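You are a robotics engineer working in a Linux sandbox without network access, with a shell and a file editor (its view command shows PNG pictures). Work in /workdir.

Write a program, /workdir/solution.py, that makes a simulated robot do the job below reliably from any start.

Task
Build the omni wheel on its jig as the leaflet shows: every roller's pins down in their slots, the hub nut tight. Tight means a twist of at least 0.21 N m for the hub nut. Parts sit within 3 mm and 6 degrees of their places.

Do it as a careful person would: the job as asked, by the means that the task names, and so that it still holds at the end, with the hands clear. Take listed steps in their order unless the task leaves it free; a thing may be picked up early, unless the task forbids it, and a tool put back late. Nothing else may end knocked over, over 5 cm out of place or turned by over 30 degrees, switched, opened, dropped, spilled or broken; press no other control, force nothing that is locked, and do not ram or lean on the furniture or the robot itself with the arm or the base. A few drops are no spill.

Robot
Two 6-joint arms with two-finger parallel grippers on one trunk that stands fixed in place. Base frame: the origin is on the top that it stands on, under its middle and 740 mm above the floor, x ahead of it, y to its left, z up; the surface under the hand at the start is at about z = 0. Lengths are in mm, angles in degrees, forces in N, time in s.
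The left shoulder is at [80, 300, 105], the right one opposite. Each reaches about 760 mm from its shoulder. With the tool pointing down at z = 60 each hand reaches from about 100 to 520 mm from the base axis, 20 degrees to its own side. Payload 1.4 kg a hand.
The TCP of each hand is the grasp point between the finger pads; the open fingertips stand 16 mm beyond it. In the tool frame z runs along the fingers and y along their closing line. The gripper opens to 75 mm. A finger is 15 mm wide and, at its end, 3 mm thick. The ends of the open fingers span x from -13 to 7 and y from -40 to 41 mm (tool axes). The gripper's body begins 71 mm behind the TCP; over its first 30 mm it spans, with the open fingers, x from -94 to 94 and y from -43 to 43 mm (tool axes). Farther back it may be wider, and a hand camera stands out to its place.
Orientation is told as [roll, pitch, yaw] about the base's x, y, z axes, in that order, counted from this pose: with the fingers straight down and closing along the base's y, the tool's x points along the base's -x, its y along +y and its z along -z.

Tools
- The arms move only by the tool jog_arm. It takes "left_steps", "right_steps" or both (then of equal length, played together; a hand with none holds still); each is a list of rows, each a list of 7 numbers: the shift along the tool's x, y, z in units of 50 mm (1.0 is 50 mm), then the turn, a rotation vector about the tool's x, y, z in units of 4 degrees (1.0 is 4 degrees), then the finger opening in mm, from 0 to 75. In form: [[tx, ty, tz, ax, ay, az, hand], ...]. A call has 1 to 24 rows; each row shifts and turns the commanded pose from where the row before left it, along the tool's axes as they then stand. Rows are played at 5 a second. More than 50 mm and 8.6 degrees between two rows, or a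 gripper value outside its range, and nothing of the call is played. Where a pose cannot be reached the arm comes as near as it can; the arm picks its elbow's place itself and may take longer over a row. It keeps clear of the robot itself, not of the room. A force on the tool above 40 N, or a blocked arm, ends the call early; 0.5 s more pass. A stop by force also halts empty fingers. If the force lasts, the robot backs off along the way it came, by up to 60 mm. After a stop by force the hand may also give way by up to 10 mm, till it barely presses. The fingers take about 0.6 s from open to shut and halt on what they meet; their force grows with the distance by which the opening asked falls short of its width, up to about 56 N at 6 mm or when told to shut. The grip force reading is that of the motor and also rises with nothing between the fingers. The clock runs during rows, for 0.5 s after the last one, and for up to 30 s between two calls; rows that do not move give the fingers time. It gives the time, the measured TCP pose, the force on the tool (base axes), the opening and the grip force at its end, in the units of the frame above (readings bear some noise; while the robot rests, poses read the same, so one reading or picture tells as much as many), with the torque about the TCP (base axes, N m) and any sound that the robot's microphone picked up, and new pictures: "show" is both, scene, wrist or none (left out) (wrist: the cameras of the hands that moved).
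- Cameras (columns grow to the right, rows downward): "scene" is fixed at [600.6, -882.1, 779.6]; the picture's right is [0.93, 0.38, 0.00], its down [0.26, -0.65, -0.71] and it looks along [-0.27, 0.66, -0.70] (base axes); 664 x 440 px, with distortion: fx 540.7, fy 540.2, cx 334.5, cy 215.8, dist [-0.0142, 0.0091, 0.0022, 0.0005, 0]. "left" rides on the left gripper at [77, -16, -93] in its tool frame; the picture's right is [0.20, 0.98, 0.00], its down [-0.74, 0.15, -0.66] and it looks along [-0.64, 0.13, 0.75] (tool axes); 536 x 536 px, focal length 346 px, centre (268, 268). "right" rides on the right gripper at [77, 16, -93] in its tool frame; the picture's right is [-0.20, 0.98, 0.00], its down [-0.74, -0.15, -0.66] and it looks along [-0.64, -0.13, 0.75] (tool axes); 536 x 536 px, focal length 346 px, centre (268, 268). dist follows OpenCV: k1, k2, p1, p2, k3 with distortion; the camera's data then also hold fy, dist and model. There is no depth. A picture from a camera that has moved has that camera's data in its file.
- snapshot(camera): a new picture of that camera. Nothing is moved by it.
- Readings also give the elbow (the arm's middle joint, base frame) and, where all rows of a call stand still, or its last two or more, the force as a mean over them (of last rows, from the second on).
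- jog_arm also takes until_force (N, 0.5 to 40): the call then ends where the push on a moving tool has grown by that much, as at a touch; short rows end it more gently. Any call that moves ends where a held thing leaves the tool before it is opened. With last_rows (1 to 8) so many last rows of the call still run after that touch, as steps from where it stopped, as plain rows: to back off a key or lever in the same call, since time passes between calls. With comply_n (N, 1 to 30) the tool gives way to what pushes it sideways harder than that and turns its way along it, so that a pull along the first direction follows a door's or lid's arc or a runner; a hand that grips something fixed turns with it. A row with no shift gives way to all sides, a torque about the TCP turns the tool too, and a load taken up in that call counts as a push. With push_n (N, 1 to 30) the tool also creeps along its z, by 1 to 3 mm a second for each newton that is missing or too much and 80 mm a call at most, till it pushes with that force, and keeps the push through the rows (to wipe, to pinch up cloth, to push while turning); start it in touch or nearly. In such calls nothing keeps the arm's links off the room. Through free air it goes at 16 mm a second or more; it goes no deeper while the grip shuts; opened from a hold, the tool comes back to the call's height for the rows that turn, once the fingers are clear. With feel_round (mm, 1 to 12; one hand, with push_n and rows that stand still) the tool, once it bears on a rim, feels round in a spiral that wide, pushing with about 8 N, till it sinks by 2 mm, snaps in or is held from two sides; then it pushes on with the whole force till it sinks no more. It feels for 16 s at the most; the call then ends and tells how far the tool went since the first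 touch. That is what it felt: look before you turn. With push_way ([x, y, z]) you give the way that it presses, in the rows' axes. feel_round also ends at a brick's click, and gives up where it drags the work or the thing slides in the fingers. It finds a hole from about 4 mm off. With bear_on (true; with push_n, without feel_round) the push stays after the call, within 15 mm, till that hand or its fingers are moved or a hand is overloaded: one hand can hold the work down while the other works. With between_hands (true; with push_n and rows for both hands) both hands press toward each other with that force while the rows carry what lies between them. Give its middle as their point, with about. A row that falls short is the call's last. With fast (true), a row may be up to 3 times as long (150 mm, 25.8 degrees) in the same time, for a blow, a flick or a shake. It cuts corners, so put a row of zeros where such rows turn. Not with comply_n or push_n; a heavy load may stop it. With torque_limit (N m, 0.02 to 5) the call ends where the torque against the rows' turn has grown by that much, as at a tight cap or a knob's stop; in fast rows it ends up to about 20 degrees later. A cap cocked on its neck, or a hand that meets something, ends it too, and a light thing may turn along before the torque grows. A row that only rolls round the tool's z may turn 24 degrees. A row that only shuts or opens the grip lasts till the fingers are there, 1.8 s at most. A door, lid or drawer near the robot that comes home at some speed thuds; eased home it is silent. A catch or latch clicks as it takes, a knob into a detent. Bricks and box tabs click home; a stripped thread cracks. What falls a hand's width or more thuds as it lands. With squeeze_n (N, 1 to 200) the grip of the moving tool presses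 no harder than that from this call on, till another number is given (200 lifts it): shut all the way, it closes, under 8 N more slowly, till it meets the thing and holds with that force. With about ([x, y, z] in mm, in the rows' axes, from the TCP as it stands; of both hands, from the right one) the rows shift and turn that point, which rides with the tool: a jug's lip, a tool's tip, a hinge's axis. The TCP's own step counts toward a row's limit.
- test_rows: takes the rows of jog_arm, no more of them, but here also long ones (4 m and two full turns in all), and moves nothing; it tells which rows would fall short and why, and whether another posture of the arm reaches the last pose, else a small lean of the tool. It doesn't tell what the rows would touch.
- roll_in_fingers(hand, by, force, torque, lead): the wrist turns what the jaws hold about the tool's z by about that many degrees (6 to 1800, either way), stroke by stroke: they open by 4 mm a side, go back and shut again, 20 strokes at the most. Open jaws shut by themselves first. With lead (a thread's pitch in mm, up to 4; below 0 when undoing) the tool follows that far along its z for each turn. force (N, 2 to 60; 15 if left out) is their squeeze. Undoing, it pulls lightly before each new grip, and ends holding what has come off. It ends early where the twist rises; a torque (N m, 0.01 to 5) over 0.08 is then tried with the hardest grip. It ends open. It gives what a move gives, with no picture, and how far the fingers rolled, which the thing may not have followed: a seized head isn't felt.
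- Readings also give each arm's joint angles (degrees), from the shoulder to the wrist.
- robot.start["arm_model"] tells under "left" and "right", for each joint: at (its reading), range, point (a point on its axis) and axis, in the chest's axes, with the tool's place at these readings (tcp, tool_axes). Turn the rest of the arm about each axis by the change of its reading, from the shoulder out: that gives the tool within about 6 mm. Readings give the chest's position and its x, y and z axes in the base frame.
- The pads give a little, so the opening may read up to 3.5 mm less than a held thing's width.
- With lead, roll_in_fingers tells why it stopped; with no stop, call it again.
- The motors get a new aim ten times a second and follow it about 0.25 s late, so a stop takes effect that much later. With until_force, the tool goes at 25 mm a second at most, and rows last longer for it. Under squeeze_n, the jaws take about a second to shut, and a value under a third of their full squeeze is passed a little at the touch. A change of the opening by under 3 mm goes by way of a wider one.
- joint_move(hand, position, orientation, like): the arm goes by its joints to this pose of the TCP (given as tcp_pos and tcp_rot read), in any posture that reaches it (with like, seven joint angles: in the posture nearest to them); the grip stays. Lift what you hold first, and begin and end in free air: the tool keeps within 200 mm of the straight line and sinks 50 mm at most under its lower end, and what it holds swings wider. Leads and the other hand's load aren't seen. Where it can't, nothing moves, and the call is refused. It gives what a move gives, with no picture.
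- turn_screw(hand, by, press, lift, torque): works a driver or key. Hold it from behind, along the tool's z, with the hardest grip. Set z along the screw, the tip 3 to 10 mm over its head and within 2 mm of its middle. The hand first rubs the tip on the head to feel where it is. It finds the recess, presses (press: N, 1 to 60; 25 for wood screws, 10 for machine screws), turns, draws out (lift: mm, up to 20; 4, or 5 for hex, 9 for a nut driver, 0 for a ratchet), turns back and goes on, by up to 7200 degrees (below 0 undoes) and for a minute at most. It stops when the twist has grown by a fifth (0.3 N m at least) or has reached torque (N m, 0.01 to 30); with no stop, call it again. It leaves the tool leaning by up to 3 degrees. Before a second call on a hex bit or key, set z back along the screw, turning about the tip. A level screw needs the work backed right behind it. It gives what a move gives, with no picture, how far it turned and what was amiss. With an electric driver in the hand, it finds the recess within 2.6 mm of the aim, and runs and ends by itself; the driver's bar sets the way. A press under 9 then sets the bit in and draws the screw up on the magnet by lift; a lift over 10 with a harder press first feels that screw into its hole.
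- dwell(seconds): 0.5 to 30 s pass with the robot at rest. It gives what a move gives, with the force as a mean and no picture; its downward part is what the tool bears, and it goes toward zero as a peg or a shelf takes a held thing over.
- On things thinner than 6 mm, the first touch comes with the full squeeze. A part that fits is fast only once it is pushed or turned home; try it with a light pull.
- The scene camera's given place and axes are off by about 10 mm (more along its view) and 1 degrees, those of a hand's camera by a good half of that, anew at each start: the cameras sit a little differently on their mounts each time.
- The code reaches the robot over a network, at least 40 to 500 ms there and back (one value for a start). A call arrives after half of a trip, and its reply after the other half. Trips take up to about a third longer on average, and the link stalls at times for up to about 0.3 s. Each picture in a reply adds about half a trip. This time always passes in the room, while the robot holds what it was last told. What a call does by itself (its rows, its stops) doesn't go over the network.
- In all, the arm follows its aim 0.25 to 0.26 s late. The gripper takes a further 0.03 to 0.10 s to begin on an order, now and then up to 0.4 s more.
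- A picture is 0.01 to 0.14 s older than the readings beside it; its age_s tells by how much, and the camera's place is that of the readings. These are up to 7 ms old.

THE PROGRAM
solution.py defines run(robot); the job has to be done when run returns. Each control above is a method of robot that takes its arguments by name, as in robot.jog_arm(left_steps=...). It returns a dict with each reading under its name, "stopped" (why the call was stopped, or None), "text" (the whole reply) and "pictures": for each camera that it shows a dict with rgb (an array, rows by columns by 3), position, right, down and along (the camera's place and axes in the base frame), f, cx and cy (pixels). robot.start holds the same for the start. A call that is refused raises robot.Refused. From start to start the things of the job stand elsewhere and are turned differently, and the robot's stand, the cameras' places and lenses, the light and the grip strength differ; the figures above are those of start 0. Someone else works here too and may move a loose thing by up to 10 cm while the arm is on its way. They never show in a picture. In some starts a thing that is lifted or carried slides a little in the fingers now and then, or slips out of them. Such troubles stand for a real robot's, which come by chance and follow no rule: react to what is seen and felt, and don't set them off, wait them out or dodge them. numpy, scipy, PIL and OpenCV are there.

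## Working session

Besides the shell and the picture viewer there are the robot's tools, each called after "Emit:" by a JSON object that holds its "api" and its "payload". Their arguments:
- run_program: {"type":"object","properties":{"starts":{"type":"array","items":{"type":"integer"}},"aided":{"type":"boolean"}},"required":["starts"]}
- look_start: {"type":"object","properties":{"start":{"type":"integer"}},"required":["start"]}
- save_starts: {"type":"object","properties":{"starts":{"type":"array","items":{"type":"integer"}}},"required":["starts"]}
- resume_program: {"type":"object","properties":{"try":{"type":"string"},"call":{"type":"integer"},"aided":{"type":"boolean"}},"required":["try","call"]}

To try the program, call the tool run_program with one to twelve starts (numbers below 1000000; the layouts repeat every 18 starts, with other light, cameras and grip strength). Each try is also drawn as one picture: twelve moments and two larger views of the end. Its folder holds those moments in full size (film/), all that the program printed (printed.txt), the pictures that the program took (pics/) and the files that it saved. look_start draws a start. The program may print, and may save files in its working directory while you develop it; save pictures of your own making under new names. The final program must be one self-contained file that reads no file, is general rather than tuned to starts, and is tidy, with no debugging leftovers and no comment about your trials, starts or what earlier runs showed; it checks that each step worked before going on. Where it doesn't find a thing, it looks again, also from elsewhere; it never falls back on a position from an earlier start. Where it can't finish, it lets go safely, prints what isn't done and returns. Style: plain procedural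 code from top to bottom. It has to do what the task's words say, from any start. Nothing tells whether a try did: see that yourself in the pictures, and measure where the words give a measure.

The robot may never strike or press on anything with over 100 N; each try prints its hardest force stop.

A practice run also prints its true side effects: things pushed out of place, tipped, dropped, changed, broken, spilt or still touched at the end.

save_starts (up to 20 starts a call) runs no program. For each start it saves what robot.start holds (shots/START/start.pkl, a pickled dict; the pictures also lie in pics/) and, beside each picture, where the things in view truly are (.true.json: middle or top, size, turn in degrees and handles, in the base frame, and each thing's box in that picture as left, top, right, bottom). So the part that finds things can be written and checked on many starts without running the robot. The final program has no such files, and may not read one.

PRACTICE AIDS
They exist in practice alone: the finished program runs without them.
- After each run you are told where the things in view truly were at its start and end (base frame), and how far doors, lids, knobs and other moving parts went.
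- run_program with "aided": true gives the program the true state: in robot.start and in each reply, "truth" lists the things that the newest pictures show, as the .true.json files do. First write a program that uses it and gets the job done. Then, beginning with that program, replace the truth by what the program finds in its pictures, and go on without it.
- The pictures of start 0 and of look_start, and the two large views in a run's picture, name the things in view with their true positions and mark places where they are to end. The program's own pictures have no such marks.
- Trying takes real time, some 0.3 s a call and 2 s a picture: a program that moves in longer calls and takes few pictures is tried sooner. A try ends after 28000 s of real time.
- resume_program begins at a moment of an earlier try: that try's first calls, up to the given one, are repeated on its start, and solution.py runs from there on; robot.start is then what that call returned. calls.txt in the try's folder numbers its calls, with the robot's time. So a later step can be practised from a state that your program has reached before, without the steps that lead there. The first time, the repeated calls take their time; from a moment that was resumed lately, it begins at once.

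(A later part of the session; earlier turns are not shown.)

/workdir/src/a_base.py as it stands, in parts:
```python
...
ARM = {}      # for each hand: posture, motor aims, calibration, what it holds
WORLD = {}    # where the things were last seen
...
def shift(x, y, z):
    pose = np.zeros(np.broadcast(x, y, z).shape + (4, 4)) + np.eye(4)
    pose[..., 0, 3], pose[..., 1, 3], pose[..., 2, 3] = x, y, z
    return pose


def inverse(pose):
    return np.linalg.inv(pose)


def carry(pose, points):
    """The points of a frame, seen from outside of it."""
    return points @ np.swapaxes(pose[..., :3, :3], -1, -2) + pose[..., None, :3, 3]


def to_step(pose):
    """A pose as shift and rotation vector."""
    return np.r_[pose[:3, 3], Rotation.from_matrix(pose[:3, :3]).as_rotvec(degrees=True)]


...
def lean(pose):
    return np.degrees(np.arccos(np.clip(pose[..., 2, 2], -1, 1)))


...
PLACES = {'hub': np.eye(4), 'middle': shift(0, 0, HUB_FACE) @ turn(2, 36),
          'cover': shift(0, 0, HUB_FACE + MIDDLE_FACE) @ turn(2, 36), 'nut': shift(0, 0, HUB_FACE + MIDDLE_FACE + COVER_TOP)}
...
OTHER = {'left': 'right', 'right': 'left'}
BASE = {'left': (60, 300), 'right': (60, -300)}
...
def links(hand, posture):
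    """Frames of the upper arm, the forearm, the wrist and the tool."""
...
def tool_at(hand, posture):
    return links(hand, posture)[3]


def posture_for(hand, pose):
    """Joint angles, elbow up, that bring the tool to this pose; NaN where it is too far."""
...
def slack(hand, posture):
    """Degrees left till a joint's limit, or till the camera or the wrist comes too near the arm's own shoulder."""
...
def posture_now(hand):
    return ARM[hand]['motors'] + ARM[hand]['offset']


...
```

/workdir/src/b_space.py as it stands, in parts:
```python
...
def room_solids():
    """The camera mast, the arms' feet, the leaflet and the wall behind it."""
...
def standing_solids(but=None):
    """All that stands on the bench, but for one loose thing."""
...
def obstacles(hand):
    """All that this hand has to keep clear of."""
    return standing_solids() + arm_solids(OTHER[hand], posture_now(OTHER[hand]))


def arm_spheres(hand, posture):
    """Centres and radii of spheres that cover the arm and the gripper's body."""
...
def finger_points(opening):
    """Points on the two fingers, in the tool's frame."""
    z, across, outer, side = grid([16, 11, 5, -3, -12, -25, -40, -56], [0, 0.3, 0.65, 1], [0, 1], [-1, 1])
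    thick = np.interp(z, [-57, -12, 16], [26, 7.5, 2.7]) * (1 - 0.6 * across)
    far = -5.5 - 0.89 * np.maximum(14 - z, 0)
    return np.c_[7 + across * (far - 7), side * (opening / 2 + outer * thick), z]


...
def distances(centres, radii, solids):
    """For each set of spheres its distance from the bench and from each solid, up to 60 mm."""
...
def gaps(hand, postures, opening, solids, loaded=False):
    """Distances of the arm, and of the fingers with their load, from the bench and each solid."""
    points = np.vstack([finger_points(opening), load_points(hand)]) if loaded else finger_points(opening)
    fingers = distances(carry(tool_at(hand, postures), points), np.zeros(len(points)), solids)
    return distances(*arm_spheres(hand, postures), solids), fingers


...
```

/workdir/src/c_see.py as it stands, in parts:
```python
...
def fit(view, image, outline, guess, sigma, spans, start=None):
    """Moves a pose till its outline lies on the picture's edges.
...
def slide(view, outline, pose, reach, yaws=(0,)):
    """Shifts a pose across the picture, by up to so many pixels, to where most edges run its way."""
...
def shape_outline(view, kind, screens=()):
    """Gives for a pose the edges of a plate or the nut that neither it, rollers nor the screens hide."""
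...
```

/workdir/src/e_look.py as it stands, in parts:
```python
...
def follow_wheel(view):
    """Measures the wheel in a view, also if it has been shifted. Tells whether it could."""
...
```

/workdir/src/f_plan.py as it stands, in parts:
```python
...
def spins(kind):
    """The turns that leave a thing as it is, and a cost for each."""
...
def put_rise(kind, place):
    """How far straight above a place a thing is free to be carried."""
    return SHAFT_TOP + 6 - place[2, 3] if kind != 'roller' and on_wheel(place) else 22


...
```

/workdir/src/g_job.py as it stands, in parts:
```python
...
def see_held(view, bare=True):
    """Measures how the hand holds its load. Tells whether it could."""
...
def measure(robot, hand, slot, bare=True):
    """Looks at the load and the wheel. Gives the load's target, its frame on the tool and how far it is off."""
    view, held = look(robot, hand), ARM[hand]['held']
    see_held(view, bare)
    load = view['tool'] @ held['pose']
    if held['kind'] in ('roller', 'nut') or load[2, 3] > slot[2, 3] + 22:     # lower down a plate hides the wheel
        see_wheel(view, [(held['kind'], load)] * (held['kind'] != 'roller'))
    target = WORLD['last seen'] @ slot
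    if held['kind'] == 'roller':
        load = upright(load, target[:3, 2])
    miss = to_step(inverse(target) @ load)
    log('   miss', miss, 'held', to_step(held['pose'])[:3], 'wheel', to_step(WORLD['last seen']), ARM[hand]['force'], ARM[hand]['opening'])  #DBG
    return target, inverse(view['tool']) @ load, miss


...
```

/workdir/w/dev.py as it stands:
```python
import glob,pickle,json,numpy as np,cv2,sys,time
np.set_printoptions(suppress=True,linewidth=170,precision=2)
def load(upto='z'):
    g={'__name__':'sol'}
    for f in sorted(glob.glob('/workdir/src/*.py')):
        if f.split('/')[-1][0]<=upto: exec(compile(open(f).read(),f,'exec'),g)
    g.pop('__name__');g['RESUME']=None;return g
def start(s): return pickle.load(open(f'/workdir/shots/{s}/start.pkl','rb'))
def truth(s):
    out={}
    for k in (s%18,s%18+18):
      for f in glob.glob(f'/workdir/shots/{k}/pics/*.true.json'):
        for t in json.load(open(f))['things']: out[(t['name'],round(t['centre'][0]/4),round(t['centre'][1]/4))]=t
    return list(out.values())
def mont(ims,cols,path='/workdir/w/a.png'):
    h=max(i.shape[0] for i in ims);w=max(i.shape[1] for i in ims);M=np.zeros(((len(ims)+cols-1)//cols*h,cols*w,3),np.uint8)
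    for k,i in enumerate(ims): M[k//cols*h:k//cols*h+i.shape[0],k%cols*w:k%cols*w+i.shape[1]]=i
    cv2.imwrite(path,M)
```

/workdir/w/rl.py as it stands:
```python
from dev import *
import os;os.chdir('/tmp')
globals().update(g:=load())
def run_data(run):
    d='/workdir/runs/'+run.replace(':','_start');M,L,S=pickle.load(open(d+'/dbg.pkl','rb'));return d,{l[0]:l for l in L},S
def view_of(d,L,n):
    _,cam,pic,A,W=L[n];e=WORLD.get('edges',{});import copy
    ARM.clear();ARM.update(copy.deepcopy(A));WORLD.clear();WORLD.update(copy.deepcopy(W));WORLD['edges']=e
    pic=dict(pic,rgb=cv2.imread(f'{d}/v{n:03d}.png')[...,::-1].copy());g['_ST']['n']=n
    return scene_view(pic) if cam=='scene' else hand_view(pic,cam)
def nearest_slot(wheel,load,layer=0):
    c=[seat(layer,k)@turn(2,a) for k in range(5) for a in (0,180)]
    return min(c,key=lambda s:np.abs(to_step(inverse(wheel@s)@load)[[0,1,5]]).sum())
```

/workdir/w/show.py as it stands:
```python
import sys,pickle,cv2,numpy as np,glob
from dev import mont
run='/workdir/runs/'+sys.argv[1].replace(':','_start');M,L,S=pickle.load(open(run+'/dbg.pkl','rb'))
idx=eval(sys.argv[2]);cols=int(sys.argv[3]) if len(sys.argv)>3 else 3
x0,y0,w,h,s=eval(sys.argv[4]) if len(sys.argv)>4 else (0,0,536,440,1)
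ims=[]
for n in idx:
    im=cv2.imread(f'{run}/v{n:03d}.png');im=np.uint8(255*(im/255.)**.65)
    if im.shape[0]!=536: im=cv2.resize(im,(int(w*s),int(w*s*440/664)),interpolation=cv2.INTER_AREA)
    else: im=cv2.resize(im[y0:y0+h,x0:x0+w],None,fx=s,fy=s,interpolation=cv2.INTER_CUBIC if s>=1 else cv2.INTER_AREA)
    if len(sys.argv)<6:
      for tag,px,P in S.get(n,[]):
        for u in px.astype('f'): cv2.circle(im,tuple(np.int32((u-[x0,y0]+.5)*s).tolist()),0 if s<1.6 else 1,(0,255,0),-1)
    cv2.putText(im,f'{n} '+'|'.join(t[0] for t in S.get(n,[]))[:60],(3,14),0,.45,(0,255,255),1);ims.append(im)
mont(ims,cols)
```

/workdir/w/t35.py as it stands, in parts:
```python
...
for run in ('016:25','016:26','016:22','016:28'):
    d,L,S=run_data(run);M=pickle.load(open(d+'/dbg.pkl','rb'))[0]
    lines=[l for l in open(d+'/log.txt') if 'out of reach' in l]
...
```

```bash
cd /workdir/runs; f(){ awk -v a=$2 -v b=$3 '{n=substr($3,2)+0} n>=a && n<=b' 016_start$1/log.txt | grep -v -e CHECKP -e ' park ' | cut -c1-165; echo; }; f 26 66 96 ; f 21 55 60; cd ../w;  python3 show.py 016:30 "[104]" 1 "(0,0,536,536,1)"; cp a.png b.png; python3 show.py 016:29 "[148]" 1 "(0,0,536,536,1)"; cp a.png c.png;  python3 show.py 016:26 "[72,80]" 2 "(0,0,536,536,1)"; python3 -c "
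import cv2,numpy as np
cv2.imwrite('a.png',np.vstack([np.hstack([cv2.imread('b.png'),cv2.imread('c.png')]),cv2.imread('a.png')]))"
```

```text
 268.0 c161 p66 take middle [-1.1  0.7 -8.2  0.0 -0.0 -0.1] at [268.4 -28.8   2.5] [0.0 0.0 1.0]
 269.8 c162 p66 take settled [ 0.1 -0.5  0.0 -1.2  0.4 -0.3] [ 55.6  27.5  89.4  64.3   0.4 -23.6]
 273.6 c165 p67 held 24.80 [ 0.5 -0.0 -0.2 -0.3 -2.1  0.1]
 273.6 c165 p67 travel right [ 13.0   9.0  87.0  84.0  -2.0 106.0] 2
 281.0 c167 p67  line up 65.00 [0.0 0.0 0.0 0.0 0.0 0.0]
 281.0 c168 p68    miss [ 2.4 -1.7 65.7 -0.2 -0.0 -0.3] held [ 0.4  0.1 40.1] wheel [ 364.9 -179.8   -0.6    0.0    0.0   26.8] [-1.8  0.4 -1.7] 24.80
 284.2 c170 p69    miss [-0.2 -0.8 66.1  0.2  0.0  0.4] held [ 0.4  0.0 40.1] wheel [ 364.7 -179.0   -0.4    0.6    0.1   26.4] [-1.1  0.1 -0.9] 24.80
 287.3 c172 p70    miss [ 0.3 -0.9 66.4  0.0 -0.2 -0.1] held [ 0.4  0.0 40.1] wheel [ 365.3 -178.6   -0.4    0.6   -0.1   26.6] [-0.7  0.3 -0.2] 24.80
 290.6 c174 p71    miss [ 0.3 -0.8 66.0 -0.1 -0.1 -0.1] held [ 0.4  0.0 40.1] wheel [ 365.4 -178.4   -0.0    0.6   -0.2   26.6] [ 0.4 -0.4 -1.8] 24.80
 293.7 c176 p72    miss [ 0.2 -1.1 66.6  0.1  0.2  0.2] held [ 0.4  0.0 40.1] wheel [ 365.4 -178.8    0.0    0.5   -0.0   26.3] [-0.6 -0.4 -0.8] 24.80
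 297.1 c178 p73    miss [-0.5 -0.0 67.3 -0.0  0.2 -0.2] held [ 0.4  0.0 40.1] wheel [ 365.1 -179.0   -0.5    0.6   -0.1   26.5] [-0.6 -0.6 -0.8] 24.70
 300.4 c180 p74    miss [ 0.0 -0.4 62.7 -0.9 -0.2  0.0] held [ 0.4  0.0 40.1] wheel [ 364.9 -178.4    0.0    0.7   -0.1   26.3] [-0.6  0.0 -1.3] 24.70
 303.7 c181 p74   sink 51.00 1
 303.7 c182 p75    miss [ 0.2  0.3 49.3 -3.6 -0.3 -0.1] held [ 0.4  0.0 40.1] wheel [ 364.2 -178.8   -0.3    0.6   -0.2   26.3] [-0.5  0.2 -1.1] 24.70
 307.4 c183 p75   sink 36.00 1
 307.4 c184 p76    miss [-0.4 -1.6 38.6  2.0  0.9 -0.2] held [ 0.4  0.0 40.1] wheel [ 363.3 -181.7   -2.4   -0.0    2.0   26.2] [-1.5  0.0 -0.7] 24.70
 307.4 c184 p76  line up 11 [0.0 0.0 0.0 0.0 0.0 0.0]
 307.4 c185 p77    miss [-0.2 -1.3 38.2  1.7  1.0 -0.2] held [ 0.4  0.0 40.1] wheel [ 363.6 -181.6   -2.0   -0.2    1.6   26.2] [-1.5  0.0 -0.7] 24.70
 311.1 c187 p78    miss [-1.1 -1.2 13.2 -0.1  0.4 -0.0] held [ 0.4  0.0 40.2] wheel [ 363.6 -181.6   -2.0   -0.2    1.6   26.2] [-0.4  0.8  0.3] 24.70
 314.2 c189 p79    miss [-1.3 -1.1 11.0 -0.5  0.4  0.2] held [ 0.4  0.1 40.2] wheel [ 363.6 -181.6   -2.0   -0.2    1.6   26.2] [-0.3 -0.4 -0.6] 24.70
 317.2 c191 p80    miss [-1.0 -0.9 10.9 -0.5  0.3 -0.1] held [ 0.5  0.1 40.2] wheel [ 363.6 -181.6   -2.0   -0.2    1.6   26.2] [-1.1 -0.7 -0.8] 24.70
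 320.2 c193 p81    miss [-0.9 -0.6 10.9 -0.4  0.4  0.1] held [ 0.5  0.1 40.2] wheel [ 363.6 -181.6   -2.0   -0.2    1.6   26.2] [-1.5 -0.6 -0.2] 24.70
 323.2 c195 p82    miss [-0.6 -0.5 11.2 -0.4  0.3 -0.1] held [ 0.5  0.1 40.2] wheel [ 363.6 -181.6   -2.0   -0.2    1.6   26.2] [-2.0 -0.5 -1.5] 24.70
 326.3 c197 p83    miss [-1.1 -0.7 11.2 -0.4  0.3  0.1] held [ 0.5  0.1 40.2] wheel [ 363.6 -181.6   -2.0   -0.2    1.6   26.2] [-1.9  0.1 -1.4] 24.70
 329.3 c198 p83   sink 0 1
 329.3 c199 p84    miss [-1.3  1.0  3.6 -1.3  0.8 -0.4] held [ 0.9  0.3 40.1] wheel [ 363.6 -181.6   -2.0   -0.2    1.6   26.2] [-1.6 -0.7  1.2] 24.80
 332.4 c200 p84   sink 0 1.50
 332.4 c201 p85    miss [-1.6  0.9  3.5 -1.6  0.7  0.2] held [ 0.9  0.3 40.1] wheel [ 363.6 -181.6   -2.0   -0.2    1.6   26.2] [-0.9  0.3  1.3] 24.80
 335.4 c202 p85   sink 0 2
 335.4 c203 p86    miss [-1.6  1.3  3.8 -2.1  0.6  0.1] held [ 0.9  0.3 40.1] wheel [ 363.6 -181.6   -2.0   -0.2    1.6   26.2] [-0.7 -0.7  2.5] 24.80
 335.4 c203 p86  line up 11 [0.0 0.0 0.0 0.0 0.0 0.7]
 335.4 c204 p87    miss [-1.6  1.4  3.8 -2.1  0.6 -0.6] held [ 0.9  0.3 40.1] wheel [ 363.6 -181.6   -2.0   -0.2    1.6   26.2] [-0.7 -0.7  2.5] 24.80
 338.0 c206 p88    miss [-0.8 -0.5  8.3 -0.6  0.1 -0.1] held [ 0.9  0.3 40.1] wheel [ 363.6 -181.6   -2.0   -0.2    1.6   26.2] [-0.4  0.4 -1.0] 24.80
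 341.0 c208 p89    miss [-1.1 -0.8  9.7 -0.3 -0.1 -0.1] held [ 0.9  0.3 40.1] wheel [ 363.6 -181.6   -2.0   -0.2    1.6   26.2] [-0.5  0.6  0.2] 24.80
 344.0 c210 p90    miss [-1.0 -0.7  9.5 -0.3 -0.3 -0.1] held [ 0.9  0.3 40.1] wheel [ 363.6 -181.6   -2.0   -0.2    1.6   26.2] [-2.1 -0.3 -1.8] 24.80
 347.1 c212 p91    miss [-1.1 -0.9  9.4 -0.3 -0.4  0.1] held [ 0.9  0.3 40.1] wheel [ 363.6 -181.6   -2.0   -0.2    1.6   26.2] [-0.6 -1.0 -0.9] 24.80
 350.1 c214 p92    miss [-0.8 -0.4  9.7 -0.2 -0.4 -0.0] held [ 0.9  0.3 40.1] wheel [ 363.6 -181.6   -2.0   -0.2    1.6   26.2] [-1.9  0.4 -1.0] 24.80
 353.1 c216 p93    miss [-0.6 -0.3 10.1 -0.2 -0.5 -0.0] held [ 0.9  0.3 40.1] wheel [ 363.6 -181.6   -2.0   -0.2    1.6   26.2] [-0.8 -0.1 -2.5] 24.80
 356.1 c217 p93   sink 0 1
 356.1 c218 p94    miss [-1.3  0.9  3.2 -1.3 -0.3  0.8] held [ 1.1  0.4 40.1] wheel [ 363.6 -181.6   -2.0   -0.2    1.6   26.2] [-0.3 -1.2  0.3] 24.80
 359.1 c219 p94   sink 0 1.50
 359.1 c220 p95    miss [-1.8  1.2  3.5 -1.8 -0.4  0.2] held [ 1.1  0.4 40.1] wheel [ 363.6 -181.6   -2.0   -0.2    1.6   26.2] [-1.2 -0.4  1.6] 24.80
 362.1 c221 p95   sink 0 2
 362.1 c222 p96    miss [-1.6  0.9  3.6 -2.5 -0.6  0.4] held [ 1.1  0.3 40.1] wheel [ 363.6 -181.6   -2.0   -0.2    1.6   26.2] [-2.1  0.2  0.4] 24.80
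 362.1 c222 p96  line up 11 [ 0.0  0.0  0.0  0.0  0.0 -0.7]

 225.4 c130 p55    miss [ 0.1  0.1  0.7  0.0 -1.2  0.4] held [-0.7  0.1 10.0] wheel [361.2 109.0   0.4  -0.2  -0.5   7.7] [ 0.3  0.0 -0.2] 21.00
 229.6 c133 p56 SEATED [ 0.5  0.2 -0.0  0.0 -1.3  0.2] 0.97
 229.6 c133 p56 travel left [-41.0  17.0  77.0  86.0  -0.0  99.0] 3
 233.1 c135 p57 SEATED [-0.6 -0.1 -1.2  0.0  2.2 -0.4] 1.00
 233.1 c135 p57 SEATED [-0.1 -0.1  0.6  0.0  3.0  1.0] 1.00
 233.1 c135 p57 SEATED [ 0.7 -0.7 -2.0  0.0 -2.2  0.8] 0.97
 233.1 c135 p57 SEATED [ 0.7 -0.9 -0.7  0.0 -0.3 -0.2] 0.94
 233.1 c135 p57 SEATED [-0.6 -0.6 -0.2  0.0  1.5 -0.7] 1.00
 233.1 c135 p57 STRAYS roller []
 233.1 c135 p57 travel left [ -6.0  56.0  29.0  71.0  -2.0 104.0] 1
 237.7 c136 p57 STOP stopped in row 14 (left hand): the arm was blocked; the commanded pose is now the measured one [] 28.90 [-1.9  0.3 -1.4]
 237.7 c136 p57 travel left [ -7.0  37.0  68.0  43.0  -3.0 104.0] 1
 246.5 c140 p59 travel left [ -6.0  56.0  29.0  71.0  -2.0 104.0] 1
 253.5 c141 p59 STOP stopped in row 24 (left hand): the arm was blocked; the commanded pose is now the measured one [] 28.90 [-2.6  0.6 -1.1]
 253.5 c141 p59 travel left [ -7.0  37.0  68.0  43.0  -3.0 104.0] 1
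 256.1 c143 p60 travel left [-26.0  21.0  76.0  76.0  -1.0 102.0] 1
```

View /workdir/w/a.png

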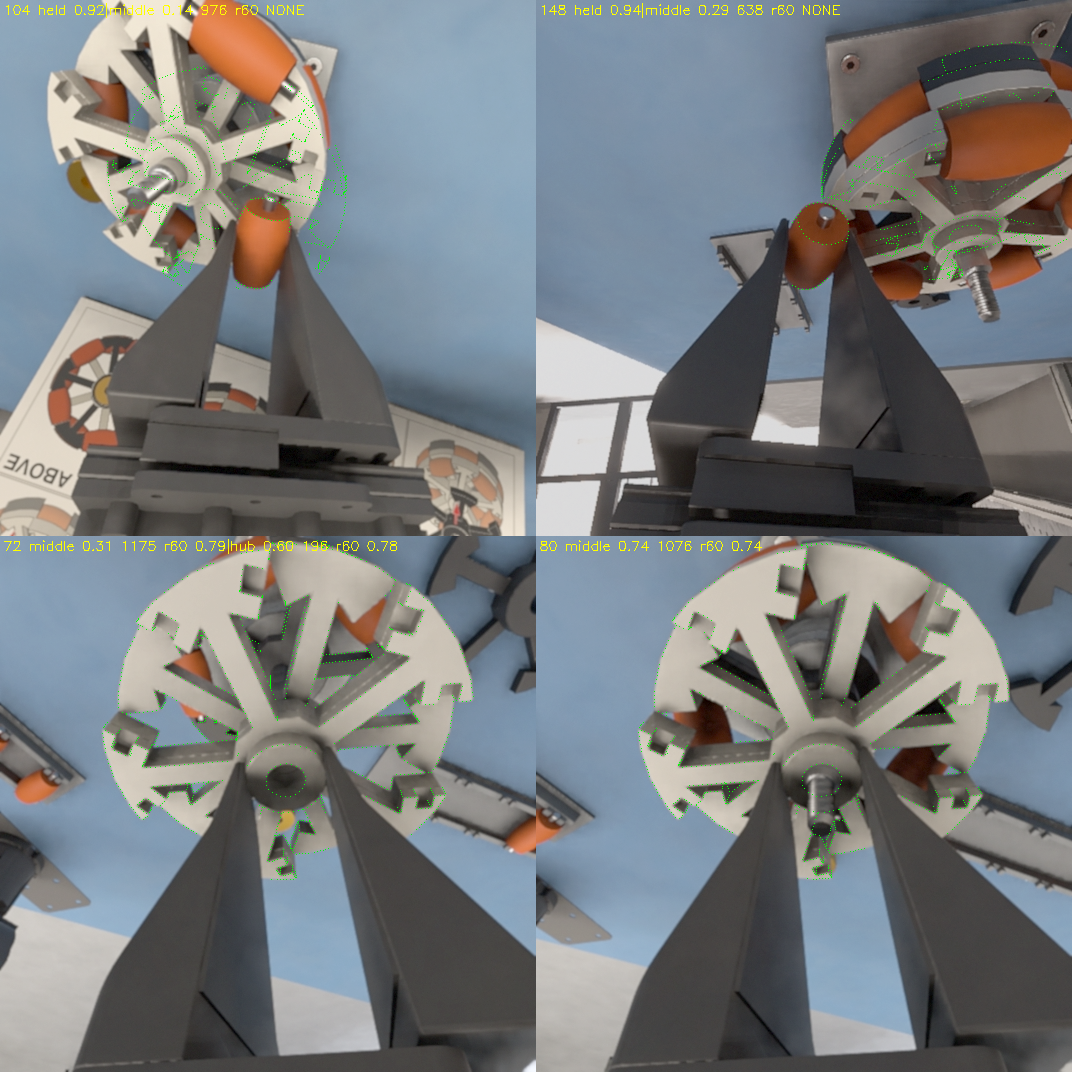

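```bash
cd /workdir/w; cat > t36.py <<'E'
from t32 import *
d,L,S=run_data('016:21');M=pickle.load(open(d+'/dbg.pkl','rb'))[0];view_of(d,L,57)
print(ARM['left']['offset'],to_step(WORLD['leaflet']))
for h,before,prev,goal,got,sh,touch in M:
    if abs(goal[1]-55)<3 and abs(goal[5]-104)<8 and abs(goal[0]+6)<2:
        q=got+ARM[h]['offset'];b,f=gaps(h,q[None],29,obstacles(h));print(before,goal,got,tool_at(h,q)[:3,3],b.min(),b.argmin(),f.min(),f.argmin())
for run,n,kind in (('016:33',75,'middle'),('016:36',69,'middle')):
    d,L,S=run_data(run);v=view_of(d,L,n);h=v['hand'];see_held(v);held=ARM[h]['held']['pose']
    place=WORLD['wheel']@PLACES[kind];tools=place@spins(kind)[0]@inverse(held)
    st=posture_for(h,np.array([tools,shift(0,0,put_rise(kind,place))@tools,tools@shift(0,0,-28)]))
    print(run,h,ARM[h]['offset'],180-lean(held));print(slack(h,st));k=slack(h,st).min(0).argmax();print(st[:,k]-ARM[h]['offset']);print([x.min(1) for x in gaps(h,st[0][k:k+1],32,standing_solids())])
for run,n in (('016:30',104),('016:29',148)):
    d,L,S=run_data(run);v=view_of(d,L,n);g0=WORLD['wheel']@PLACES['middle'];out=shape_outline(v,'middle')
    for reach in (60,110):
        t=time.time();st=slide(v,out,g0,reach,(-8,-3,3,8));p,sh=fit(v,v['tones'],out,g0,[10,10,10,3,3,6],(8,6,4,2,2),st);print(run,reach,sh,to_step(inverse(g0)@p),time.time()-t,posture_now(v['hand']))
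    print(follow_wheel(v),to_step(inverse(g0)@WORLD['last seen']@PLACES['middle']))
E
python3 t36.py; grep calib ../runs/016_start{30,29}/log.txt | cut -c1-150
```

```text
[ 0.0  0.8  0.3  4.4  0.9 -0.9] [ 602.0   12.0    0.0   -0.0   -0.0 -137.0]
[-41.4  15.5  76.7  81.8  -0.8  99.3] [ -6.4  54.8  29.1  66.7  -2.8 104.5] [ -6.3  54.6  28.6  66.3  -2.6 104.6] [647.2 283.3 126.6] 34.59751099963448 5 60.0 0
[ 70.2 -19.5 111.2  72.3   0.2  81.0] [ -6.4  54.8  29.1  66.7  -2.8 104.5] [ -6.6  55.1  27.3  67.1  -2.8 104.1] [646.9 280.7 128.1] 34.39525455425729 5 60.0 0
[ 70.4 -18.9 110.3  72.7   0.3  81.1] [ -6.4  54.8  29.1  66.7  -2.8 104.5] [ -6.2  53.8  28.8  66.2  -2.6 104.4] [646.6 284.2 133.4] 34.955903552791355 5 60.0 0
016:33 left [-0.0  1.3 -1.7  0.0 -1.7 -1.6] 13.590348918615575
[[ 10.8 -26.1 -27.0   8.5  21.1]
 [-10.8 -99.0 -99.0 -16.4   1.6]
 [  3.8 -26.6 -27.5   1.2  15.4]]
[[-36.5  33.7  66.3  66.9   2.3   1.0]
 [-36.5  39.4  41.0  86.4   2.3   1.0]
 [-36.4  32.8  61.5  72.6   2.3   1.1]]
[array([50.3]), array([9.7])]
016:36 right [-0.0  0.4 -0.9 -0.9 -1.8 -0.5] 8.794251287642226
[[ 17.8  11.8 -25.3 -23.9  13.7]
 [  0.2  -5.6 -25.3 -23.9  -3.4]
 [ 11.8   5.2 -25.6 -24.3   7.3]]
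[[23.1 29.6 72.8 70.2  1.0 -1.0]
 [23.1 33.3 51.6 87.8  1.0 -1.0]
 [23.1 29.1 67.2 76.2  1.0 -1.0]]
[array([50.6]), array([10.0])]
016:30 60 0.13524590163934427 [ 7.0 19.0 -2.2 -0.3  2.0  7.2] 0.1435868740081787 [-44.1  51.2  37.2  75.6   6.2 -88.9]
016:30 110 0.13524590163934427 [ 7.0 19.0 -2.2 -0.3  2.0  7.2] 0.1664886474609375 [-44.1  51.2  37.2  75.6   6.2 -88.9]
False [ 0.0 -0.0 -0.1  0.2  0.2 -0.0]
016:29 60 0.29356357927786497 [11.8 -6.6 -3.7  0.7  0.0 -3.3] 0.13013672828674316 [-60.3  50.6  36.4  73.4  -3.0   2.8]
016:29 110 0.29356357927786497 [11.8 -6.6 -3.7  0.7  0.0 -3.3] 0.152099609375 [-60.3  50.6  36.4  73.4  -3.0   2.8]
True [ 10.0 -12.0   2.0   1.2   2.7   1.6]
../runs/016_start30/log.txt:  31.9 c15 p6 calib right [-0.0  0.3 -0.9 -3.9  0.9 -1.2 28.5  0.3  1.0] [[ 0.6  0.2 -0.6  0.2 -0.0 -0.2]
../runs/016_start30/log.txt: 474.9 c243 p99 calib left [0.0 0.0 0.0 0.0 0.0 0.0 0.0 0.0 0.0] []
../runs/016_start29/log.txt:  30.8 c15 p6 calib right [  0.0   0.3   0.7   3.9   0.8   4.7 -31.3  -7.4  -4.7] [[-0.9  1.4 -0.4  0.5 -0.3  0.2]
../runs/016_start29/log.txt: 553.0 c329 p141 calib left [0.0 0.0 0.0 0.0 0.0 0.0 0.0 0.0 0.0] []
```

```bash
cd /workdir/w; cat > t37.py <<'E'
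from t32 import *
import glob
def show(tag,h,q,op=46):
    o=OTHER[h];c,r=arm_spheres(h,q);oc,orr=arm_spheres(o,ARM[o]['motors'])
    WORLD['leaflet']=None;sol=room_solids();D=np.array([distances(c[i][None,None],r[i:i+1],sol)[0,1:] for i in range(len(c))])
    own=[4,5] if h=='left' else [6,7];D[:12,own]=60
    E=np.linalg.norm(c[:,None]-oc,axis=-1)-r[:,None]-orr
    f=distances(carry(tool_at(h,q),finger_points(op))[None],np.zeros(len(finger_points(op))),sol)[0,1:]
    top=lambda X:[(tuple(int(v) for v in np.unravel_index(k,X.shape)),round(float(X.ravel()[k]))) for k in np.argsort(X.ravel())[:3]]
    print(tag,h,q,'static',top(D),'other',top(E),'fing',f.min().round(),'otherq',ARM[o]['motors'])
    return D.min(),E.min()
for run,n in (('016:25',196),('016:26',191),('016:22',155),('016:28',176)):
    d,L,S=run_data(run);M=pickle.load(open(d+'/dbg.pkl','rb'))[0]
    k=n+1 if n+1 in L else n;view_of(d,L,k)
    if run=='016:25': q=np.array([-96.0,32.3,74.9,66.8,-6.7,-33.8])
    if run=='016:26': q=np.array([-73.8,59.9,25.6,82.6,4.3,-83.4]);ARM['right']['motors']=np.array([-90,-18,110,78,0,0.])-ARM['right']['offset']
    if run=='016:22': q=np.array([-84.1,56.8,36.5,84.9,0.3,106.0])
    if run=='016:28': q=np.array([-92.5,41.6,69.5,68.6,0.1,51.6])-ARM['left']['offset']
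    show(run,'left',q)
# closest accepted postures
res=[]
for d in glob.glob('/workdir/runs/01[56]_start*'):
    M,L,S=pickle.load(open(d+'/dbg.pkl','rb'))
    for l in L:
        if l[1]=='scene': continue
        A=l[3];h=l[1];ARM.clear();ARM.update(A);q=A[h]['motors'];c,r=arm_spheres(h,q);oc,orr=arm_spheres(OTHER[h],A[OTHER[h]]['motors'])
        WORLD['leaflet']=None;sol=room_solids();D=distances(c[None],r,sol[:4])[0,1:].min();E=(np.linalg.norm(c[:,None]-oc,axis=-1)-r[:,None]-orr).min()
        res.append((D,E,d[-11:],l[0]))
print(sorted(res)[:14]);print(sorted(res,key=lambda x:x[1])[:14])
E
python3 t37.py | sed 's/np.float64//g; s/\(\.[0-9]\)[0-9]*/\1/g'
```

```text
016:25 left [-96.0  32.3  74.9  66.8  -6.7 -33.8] static [((33, 2), 6), ((32, 2), 26), ((7, 2), 31)] other [((11, 2), 36), ((11, 1), 41), ((11, 3), 44)] fing 40.0 otherq [  0.1 -17.9 110.3  77.9  -0.1 -80.3]
016:26 left [-73.8  59.9  25.6  82.6   4.3 -83.4] static [((0, 0), 60), ((0, 1), 60), ((0, 2), 60)] other [((33, 0), 2), ((33, 1), 5), ((33, 2), 28)] fing 60.0 otherq [-90.0 -18.4 109.5  74.1  -0.5  -1.6]
016:22 left [-84.1  56.8  36.5  84.9   0.3 106.0] static [((17, 6), 37), ((14, 6), 37), ((20, 6), 42)] other [((11, 0), 22), ((11, 1), 28), ((11, 2), 46)] fing 36.0 otherq [  1.1 -27.7  89.7  68.4   1.3 -79.1]
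016:28 left [-92.5  40.8  69.8  65.8   0.1  51.1] static [((7, 2), 44), ((6, 2), 46), ((31, 0), 60)] other [((11, 0), 25), ((11, 1), 35), ((11, 2), 56)] fing 40.0 otherq [ 49.0 -28.2  90.1  68.2  -0.8 -80.3]
[((11.7), (188.3), '016_start29', 150), ((15.8), (178.5), '016_start29', 149), ((16.2), (178.8), '016_start29', 147), ((16.5), (60.9), '016_start23', 189), ((18.6), (55.9), '016_start23', 190), ((19.1), (74.2), '016_start28', 136), ((19.6), (56.9), '016_start25', 196), ((22.4), (225.1), '016_start35', 103), ((22.5), (187.6), '016_start29', 146), ((23.1), (75.4), '016_start28', 135), ((23.5), (83.0), '016_start21', 157), ((23.6), (218.9), '/015_start9', 132), ((24.0), (224.5), '016_start35', 104), ((24.2), (219.9), '/015_start9', 131)]
[((60.0), (14.4), '016_start22', 155), ((60.0), (21.9), '016_start22', 156), ((44.3), (25.4), '016_start28', 176), ((60.0), (26.9), '016_start30', 105), ((46.2), (27.2), '016_start28', 177), ((60.0), (28.6), '016_start26', 134), ((60.0), (28.9), '016_start30', 103), ((60.0), (34.3), '016_start22', 154), ((60.0), (35.1), '016_start30', 102), ((60.0), (37.2), '016_start30', 106), ((60.0), (37.7), '016_start30', 101), ((60.0), (40.4), '016_start30', 107), ((60.0), (46.0), '016_start33', 22), ((60.0), (47.8), '016_start33', 20)]
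```

```bash
cd /workdir/w; cat > t38.py <<'E'
from t32 import *
import glob
def pts(h,q):
    _,_,w,t=links(h,q);return np.vstack([carry(t,np.array([[82,0,-99],[-44,0,-166],[-80,0,-90.]])),carry(w,np.array([[-70,0,65.]]))])
def dist(h,q):
    p=pts(h,q);m=np.c_[13-0.34*np.maximum(p[:,2]-98,0),np.zeros(4)]
    return np.array([np.linalg.norm(p[:,:2]-BASE[h],axis=1),np.linalg.norm(p[:,:2]-BASE[OTHER[h]],axis=1),np.linalg.norm(p[:,:2]-m,axis=1)])
for q in ([-96.0,32.3,74.9,66.8,-6.7,-33.8],[-73.8,59.9,25.6,82.6,4.3,-83.4],[-84.1,56.8,36.5,84.9,0.3,106.0],[-92.5,40.8,69.8,65.8,0.1,51.1]):
    print(dist('left',np.array(q))[1:].ravel(),pts('left',np.array(q))[:,2])
R=[]
for d in glob.glob('/workdir/runs/01[56]_start*'):
    M,L,S=pickle.load(open(d+'/dbg.pkl','rb'))
    for h,before,prev,goal,got,sh,touch in M:
        if np.abs(goal-got).max()<1.0: R.append(dist(h,got))
R=np.array(R)
for i in range(3):
    for j in range(4): print(i,j,np.sort(R[:,i,j])[:14].round())
E
python3 t38.py
```

```text
[299.5 186.9 142.8 124.4  33.4 128.9 166.9 193.0] [153.9 239.1 169.5 255.7]
[ 84.1 182.6 204.2 167.5 235.7 299.5 313.1 361.3] [184.6 243.7 167.8 267.3]
[194.9 122.2 116.2  71.3 321.3 234.6 200.5 298.6] [154.6 221.1 145.0 232.6]
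[237.7 154.1 135.8  86.6 158.8 159.9 173.4 225.7] [128.6 200.7 126.3 214.3]
0 0 [61.0 62.0 62.0 66.0 67.0 67.0 70.0 71.0 73.0 73.0 74.0 75.0 76.0 77.0]
0 1 [132.0 134.0 136.0 136.0 136.0 136.0 136.0 136.0 137.0 137.0 137.0 138.0 138.0 138.0]
0 2 [145.0 153.0 156.0 157.0 158.0 167.0 168.0 172.0 176.0 183.0 187.0 195.0 195.0 198.0]
0 3 [170.0 172.0 174.0 175.0 175.0 175.0 175.0 176.0 176.0 176.0 177.0 177.0 177.0 177.0]
1 0 [ 75.0  76.0  77.0  87.0  99.0 100.0 101.0 110.0 126.0 180.0 193.0 194.0 196.0 196.0]
1 1 [120.0 122.0 128.0 143.0 144.0 144.0 144.0 149.0 151.0 151.0 152.0 152.0 152.0 152.0]
1 2 [114.0 115.0 120.0 131.0 131.0 132.0 132.0 132.0 135.0 136.0 136.0 136.0 136.0 136.0]
1 3 [ 70.0  71.0  79.0  85.0  87.0  99.0 107.0 108.0 109.0 109.0 113.0 113.0 114.0 114.0]
2 0 [58.0 58.0 60.0 61.0 70.0 70.0 70.0 71.0 76.0 77.0 77.0 77.0 78.0 79.0]
2 1 [107.0 118.0 118.0 123.0 124.0 125.0 126.0 128.0 128.0 129.0 129.0 130.0 131.0 131.0]
2 2 [63.0 64.0 64.0 64.0 65.0 65.0 71.0 71.0 71.0 72.0 76.0 80.0 82.0 86.0]
2 3 [ 87.0 104.0 105.0 109.0 112.0 115.0 116.0 121.0 122.0 124.0 124.0 124.0 134.0 137.0]
```

```bash
cd /workdir/w; cat > t39.py <<'E'
from t32 import *
for run,n in (('016:28',160),('016:30',133),('016:30',159),('016:31',145)):
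    d,L,S=run_data(run);view_of(d,L,n)
    print(run,[(t['kind'],t['sure'],t['pose'][:3,3].round()) for t in WORLD['loose']],[c[:2,3].round() for c in WORLD['cradles']])
E
python3 t39.py; cd ../runs;  f(){ awk -v a=$2 -v b=$3 '{n=substr($3,2)+0} n>=a && n<=b' 016_start$1/log.txt | grep -v -e CHECKP -e ' park ' | cut -c1-165; echo; }; f 30 132 135; f 31 144 148; f 26 128 134 | grep -v SEATED; f 26 160 172 | grep -v SEATED
```

```text
016:28 [('nut', True, array([ 178.0, -202.0,   -4.0]))] [array([235.0,  59.0]), array([196.0,  35.0]), array([156.0,  11.0]), array([116.0, -14.0]), array([424.0, 324.0]), array([380.0, 309.0]), array([336.0, 293.0]), array([292.0, 278.0]), array([248.0, 262.0]), array([ 76.0, -36.0])]
016:30 [('cover', False, array([ 665.0, -342.0,    0.0])), ('nut', False, array([ 540.0, -172.0,    0.0])), ('roller', True, array([ 183.0, -235.0,   31.0]))] [array([ 408.0, -319.0]), array([ 488.0, -432.0]), array([ 461.0, -395.0]), array([ 434.0, -358.0]), array([ 202.0, -173.0]), array([ 384.0, -282.0]), array([ 170.0, -144.0]), array([164.0, -97.0]), array([ 209.0, -218.0]), array([ 215.0, -263.0])]
016:30 [('nut', False, array([ 540.0, -172.0,    0.0])), ('cover', True, array([ 665.0, -343.0,    2.0]))] [array([ 408.0, -319.0]), array([ 488.0, -432.0]), array([ 461.0, -395.0]), array([ 434.0, -358.0]), array([ 384.0, -282.0]), array([192.0, -76.0]), array([ 198.0, -124.0])]
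016:31 [('nut', False, array([ 459.0, -374.0,    0.0])), ('cover', True, array([ 613.0, -201.0,    2.0]))] [array([ 534.0, -320.0]), array([ 502.0, -286.0]), array([ 279.0, -115.0]), array([250.0, -80.0]), array([220.0, -45.0]), array([190.0,  -7.0]), array([158.0,  33.0]), array([ 632.0, -419.0]), array([ 600.0, -386.0]), array([ 568.0, -353.0])]
 694.7 c341 p132 SEATED [-0.3  0.3 -0.1 -0.0  0.5 -0.4] 0.99
 694.7 c341 p132 PLAN roller inf [ 183.3 -235.2   30.8] 0
 699.8 c343 p133 RELAY inf [ 508.0 -244.0   11.0]
 699.8 c343 p133 NOPLAN
 714.0 c345 p133 travel left [ -70.0   27.0   74.0   55.0    3.0 -101.0] 1
 719.6 c347 p134 PLAN roller 2.49 [ 171.0 -145.9   23.0] 0
 726.5 c348 p134 travel right [ 50.0 -14.0 129.0  62.0   3.0  41.0] 4
 735.8 c351 p135 take: not where it was
 735.8 c351 p135 PLAN roller 1.52 [190.4 -78.4  16.8] 0
 735.8 c351 p135 travel right [ 56.0   0.0 116.0  60.0   4.0  47.0] 1

 598.0 c340 p144 PLAN cover 35.18 [ 613.2 -200.8    2.2] 0
 603.6 c342 p145 RELAY 9.50 [ 400.0 -568.0    0.0]
 603.6 c342 p145 travel right [10.0 54.0 39.0 62.0 -1.0 -3.0] 1
 612.5 c345 p146 take: not where it was
 612.5 c345 p146 PLAN cover 43.23 [ 682.8 -195.4    2.4] 0
 619.3 c347 p147 RELAY 12.69 [ 400.0 -568.0    0.0]
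 619.3 c347 p147 travel right [10.0 52.0 49.0 39.0  1.0  1.0] 2
 628.3 c350 p148 take cover [ -4.7  -0.7 -46.6   0.1  -0.2  -0.2] at [ 682.5 -195.1    2.0] [ 0.0 -0.0  1.0]

 459.0 c289 p129 travel right [ 31.0  13.0  80.0  87.0   0.0 -81.0] 4
 465.0 c291 p130 travel right [23.0  0.0 87.0 77.0  0.0  1.0] 1
 469.6 c293 p131 STRAYS middle []
 469.6 c293 p131 travel right [ 30.0  17.0  75.0  88.0   0.0 -63.0] 1
 473.8 c295 p132 STRAYS roller []
 478.8 c296 p132 travel left [-53.0  11.0  93.0  83.0  -0.0 -16.0] 1
 483.5 c298 p133 PLAN middle 1.00 [206.6  95.0   0.7] 0
 491.2 c300 p133 travel right [70.0 49.0 43.0 88.0 -0.0  1.0] 1
 499.5 c303 p134 take: not where it was
 499.5 c303 p134 PLAN middle 0.00 [187.9 113.5   5.3] 0
 499.5 c303 p134 travel right [ 78.0  46.0  49.0  85.0   0.0 -53.0] 1

 600.6 c366 p160    miss [ 0.6 -2.8  6.3 -0.0  3.2  1.4] held [-0.5 -0.1  9.3] wheel [ 365.3 -183.3   -0.9    0.4   -0.2   25.1] [-1.7 -0.2  2.1] 21.00
 603.6 c367 p160   sink 0 2
 603.6 c368 p161    miss [ 0.9 -0.1  1.0 -0.0  3.0  0.9] held [-0.8 -0.1  9.7] wheel [ 364.7 -184.3   -0.7    0.2    0.4   24.2] [0.0 0.3 1.9] 21.00
 607.4 c371 p162 PLAN roller 0.76 [ 573.9 -421.1   14.4] 0
 607.4 c371 p162 travel right [-17.0  61.0  26.0  89.0   1.0 111.0] 2
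 617.0 c374 p163 take: not where it was
 617.0 c374 p163 travel right [-19.0  36.0  55.0  74.0  -1.0 103.0] 1
 619.6 c376 p164 PLAN roller 0.78 [ 134.6 -178.0   16.9] 0
 619.6 c376 p164 travel right [ 49.0 -20.0 134.0  67.0  -0.0  33.0] 2
 626.5 c378 p165 take roller [ -1.1  -0.3 -43.4   0.2  -0.3   0.3] at [ 133.8 -178.8   17.7] [ 0.0 -0.0  1.0]
 628.4 c380 p166 take roller [  0.7  -1.0 -19.7   0.6   0.2   0.4] at [ 134.2 -178.9   17.1] [ 0.0 -0.0  1.0]
 631.8 c382 p166 take settled [ 0.7 -0.3 -0.2 -0.3 -0.1 -0.1] [ 49.1 -17.3 141.9  55.6   0.3  32.7]
 635.1 c385 p167 held 20.70 [-0.7 -0.1  0.4 -0.0 -0.6 -0.2]
 635.1 c385 p167 travel right [20.0 28.0 75.0 78.0 -0.0 50.0] 2
 638.6 c386 p167  line up 15.50 [0.0 0.0 0.0 0.0 0.0 0.0]
 638.6 c387 p168    miss [ 1.6  0.8 21.8  0.0 -0.6  1.4] held [-0.2  0.0  9.2] wheel [ 364.1 -181.4   -0.3    0.5   -0.3   24.2] [-0.3 -0.5 -0.9] 20.70
 640.7 c389 p169    miss [-1.1 -0.9 14.8  0.0  1.3 -0.5] held [ 0.7 -0.1  8.6] wheel [ 364.4 -181.2   -0.1    0.6   -0.4   24.2] [ 0.6  0.6 -0.4] 20.70
 643.8 c391 p170    miss [ 0.6 -0.5 14.6 -0.0  0.5  0.0] held [-0.0 -0.1  9.4] wheel [ 364.7 -180.7   -0.2    0.7   -0.6   24.2] [-0.1 -0.9  0.3] 20.70
 646.9 c393 p171    miss [ 0.8 -0.0 14.6 -0.0  0.4  0.0] held [-0.2 -0.1  9.5] wheel [ 364.5 -180.8   -0.2    0.6   -0.5   24.3] [0.4 0.0 0.2] 20.70
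 649.9 c395 p172    miss [-0.4 -0.2 15.3 -0.0  1.0  0.0] held [ 0.3 -0.2  9.0] wheel [ 364.5 -180.8   -0.2    0.6   -0.5   24.2] [-0.1 -0.2 -0.6] 20.70
 653.0 c396 p172   sink 7 1
```

```bash
cd /workdir/w; cat > t40.py <<'E'
from t32 import *
d,L,S=run_data('016:26');M=pickle.load(open(d+'/dbg.pkl','rb'))[0];view_of(d,L,163)
for i,(h,before,prev,goal,got,sh,touch) in enumerate(M):
    if abs(goal[1]-60.7)<.3 and abs(goal[0]+17)<.5:
        for m in M[i-1:i+4]: print(m[0],m[1],m[2],m[3],m[4],tool_at(m[0],m[3])[:3,3],tool_at(m[0],m[4])[:3,3])
print(ARM['right'])
E
python3 t40.py; sed -n 370,377p ../runs/016_start26/calls.txt;  python3 show.py 016:26 "[162,163,164]" 3 "(0,0,536,536,0.9)"
```

```text
right [ 23.1  29.6  75.9  72.6   1.0 -57.7] [ 23.2  29.8  71.4  76.9   1.0 -57.6] [ 23.2  30.0  68.9  79.2   1.0 -57.6] [ 23.2  29.9  68.7  79.1   1.0 -57.7] [ 432.2 -183.9  114.4] [ 433.3 -183.7  116.2]
right [ 23.2  29.9  68.7  79.1   1.0 -57.7] [ 23.2  20.9  68.7  79.1   1.0 -57.7] [-17.0  60.7  25.2  85.5   0.9 109.1] [-17.0  61.5  30.9  69.4   0.7 109.1] [ 588.1 -421.1   75.2] [ 634.1 -434.1   56.5]
right [-17.0  61.5  30.9  69.4   0.7 109.1] [-17.0  61.5  30.9  69.4   0.7 109.1] [-18.6  35.1  54.2  70.0  -2.0 101.3] [-18.5  37.8  52.3  72.4  -1.9 101.4] [ 557.6 -415.7  163.9] [ 556.3 -414.9  148.3]
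right [-18.5  37.8  52.3  72.4  -1.9 101.4] [-18.5  28.8  52.3  72.4  -1.9 101.4] [ 49.2 -20.7 133.2  62.7  -0.5  31.2] [ 49.2 -21.0 133.1  63.0  -0.2  31.6] [ 145.3 -164.1   71.3] [ 145.5 -164.9   72.4]
right [ 49.2 -21.0 133.1  63.0  -0.2  31.6] [ 49.2 -20.5 135.5  60.1  -0.4  31.4] [ 49.2 -19.8 137.8  57.2  -0.5  31.3] [ 49.2 -19.4 137.8  57.3  -0.2  31.4] [ 144.6 -164.6   48.9] [ 144.6 -165.8   47.9]
{'offset': array([0.0, 0.4, 0.5, 3.9, 0.5, 1.6]), 'grip': 30.0, 'held': None, 'parked': False, 'calibrated': True, 'motors': array([-17.0,  61.5,  30.9,  69.4,   0.7, 109.1]), 'opening': 29.7, 'force': array([-9.3,  2.7, -4.4]), 'torque': array([-0.1, -0.4,  0.0]), 'gain': array([0.8, 0.8, 0.8], dtype=float32), 'eye': array([[ -0.2,  -0.7,  -0.6,  66.6],
       [  1.0,  -0.2,  -0.1,   7.6],
       [ -0.0,  -0.7,   0.8, -77.9],
       [  0.0,   0.0,   0.0,   1.0]]), 'aim': array([-17.0,  60.9,  25.4,  85.4,   0.8, 109.1])}
370 607.4 s jog_arm
371 607.5 s snapshot
372 614.6 s jog_arm
373 617.0 s jog_arm
374 617.0 s snapshot
375 619.6 s jog_arm
376 619.6 s snapshot
377 626.5 s jog_arm
```

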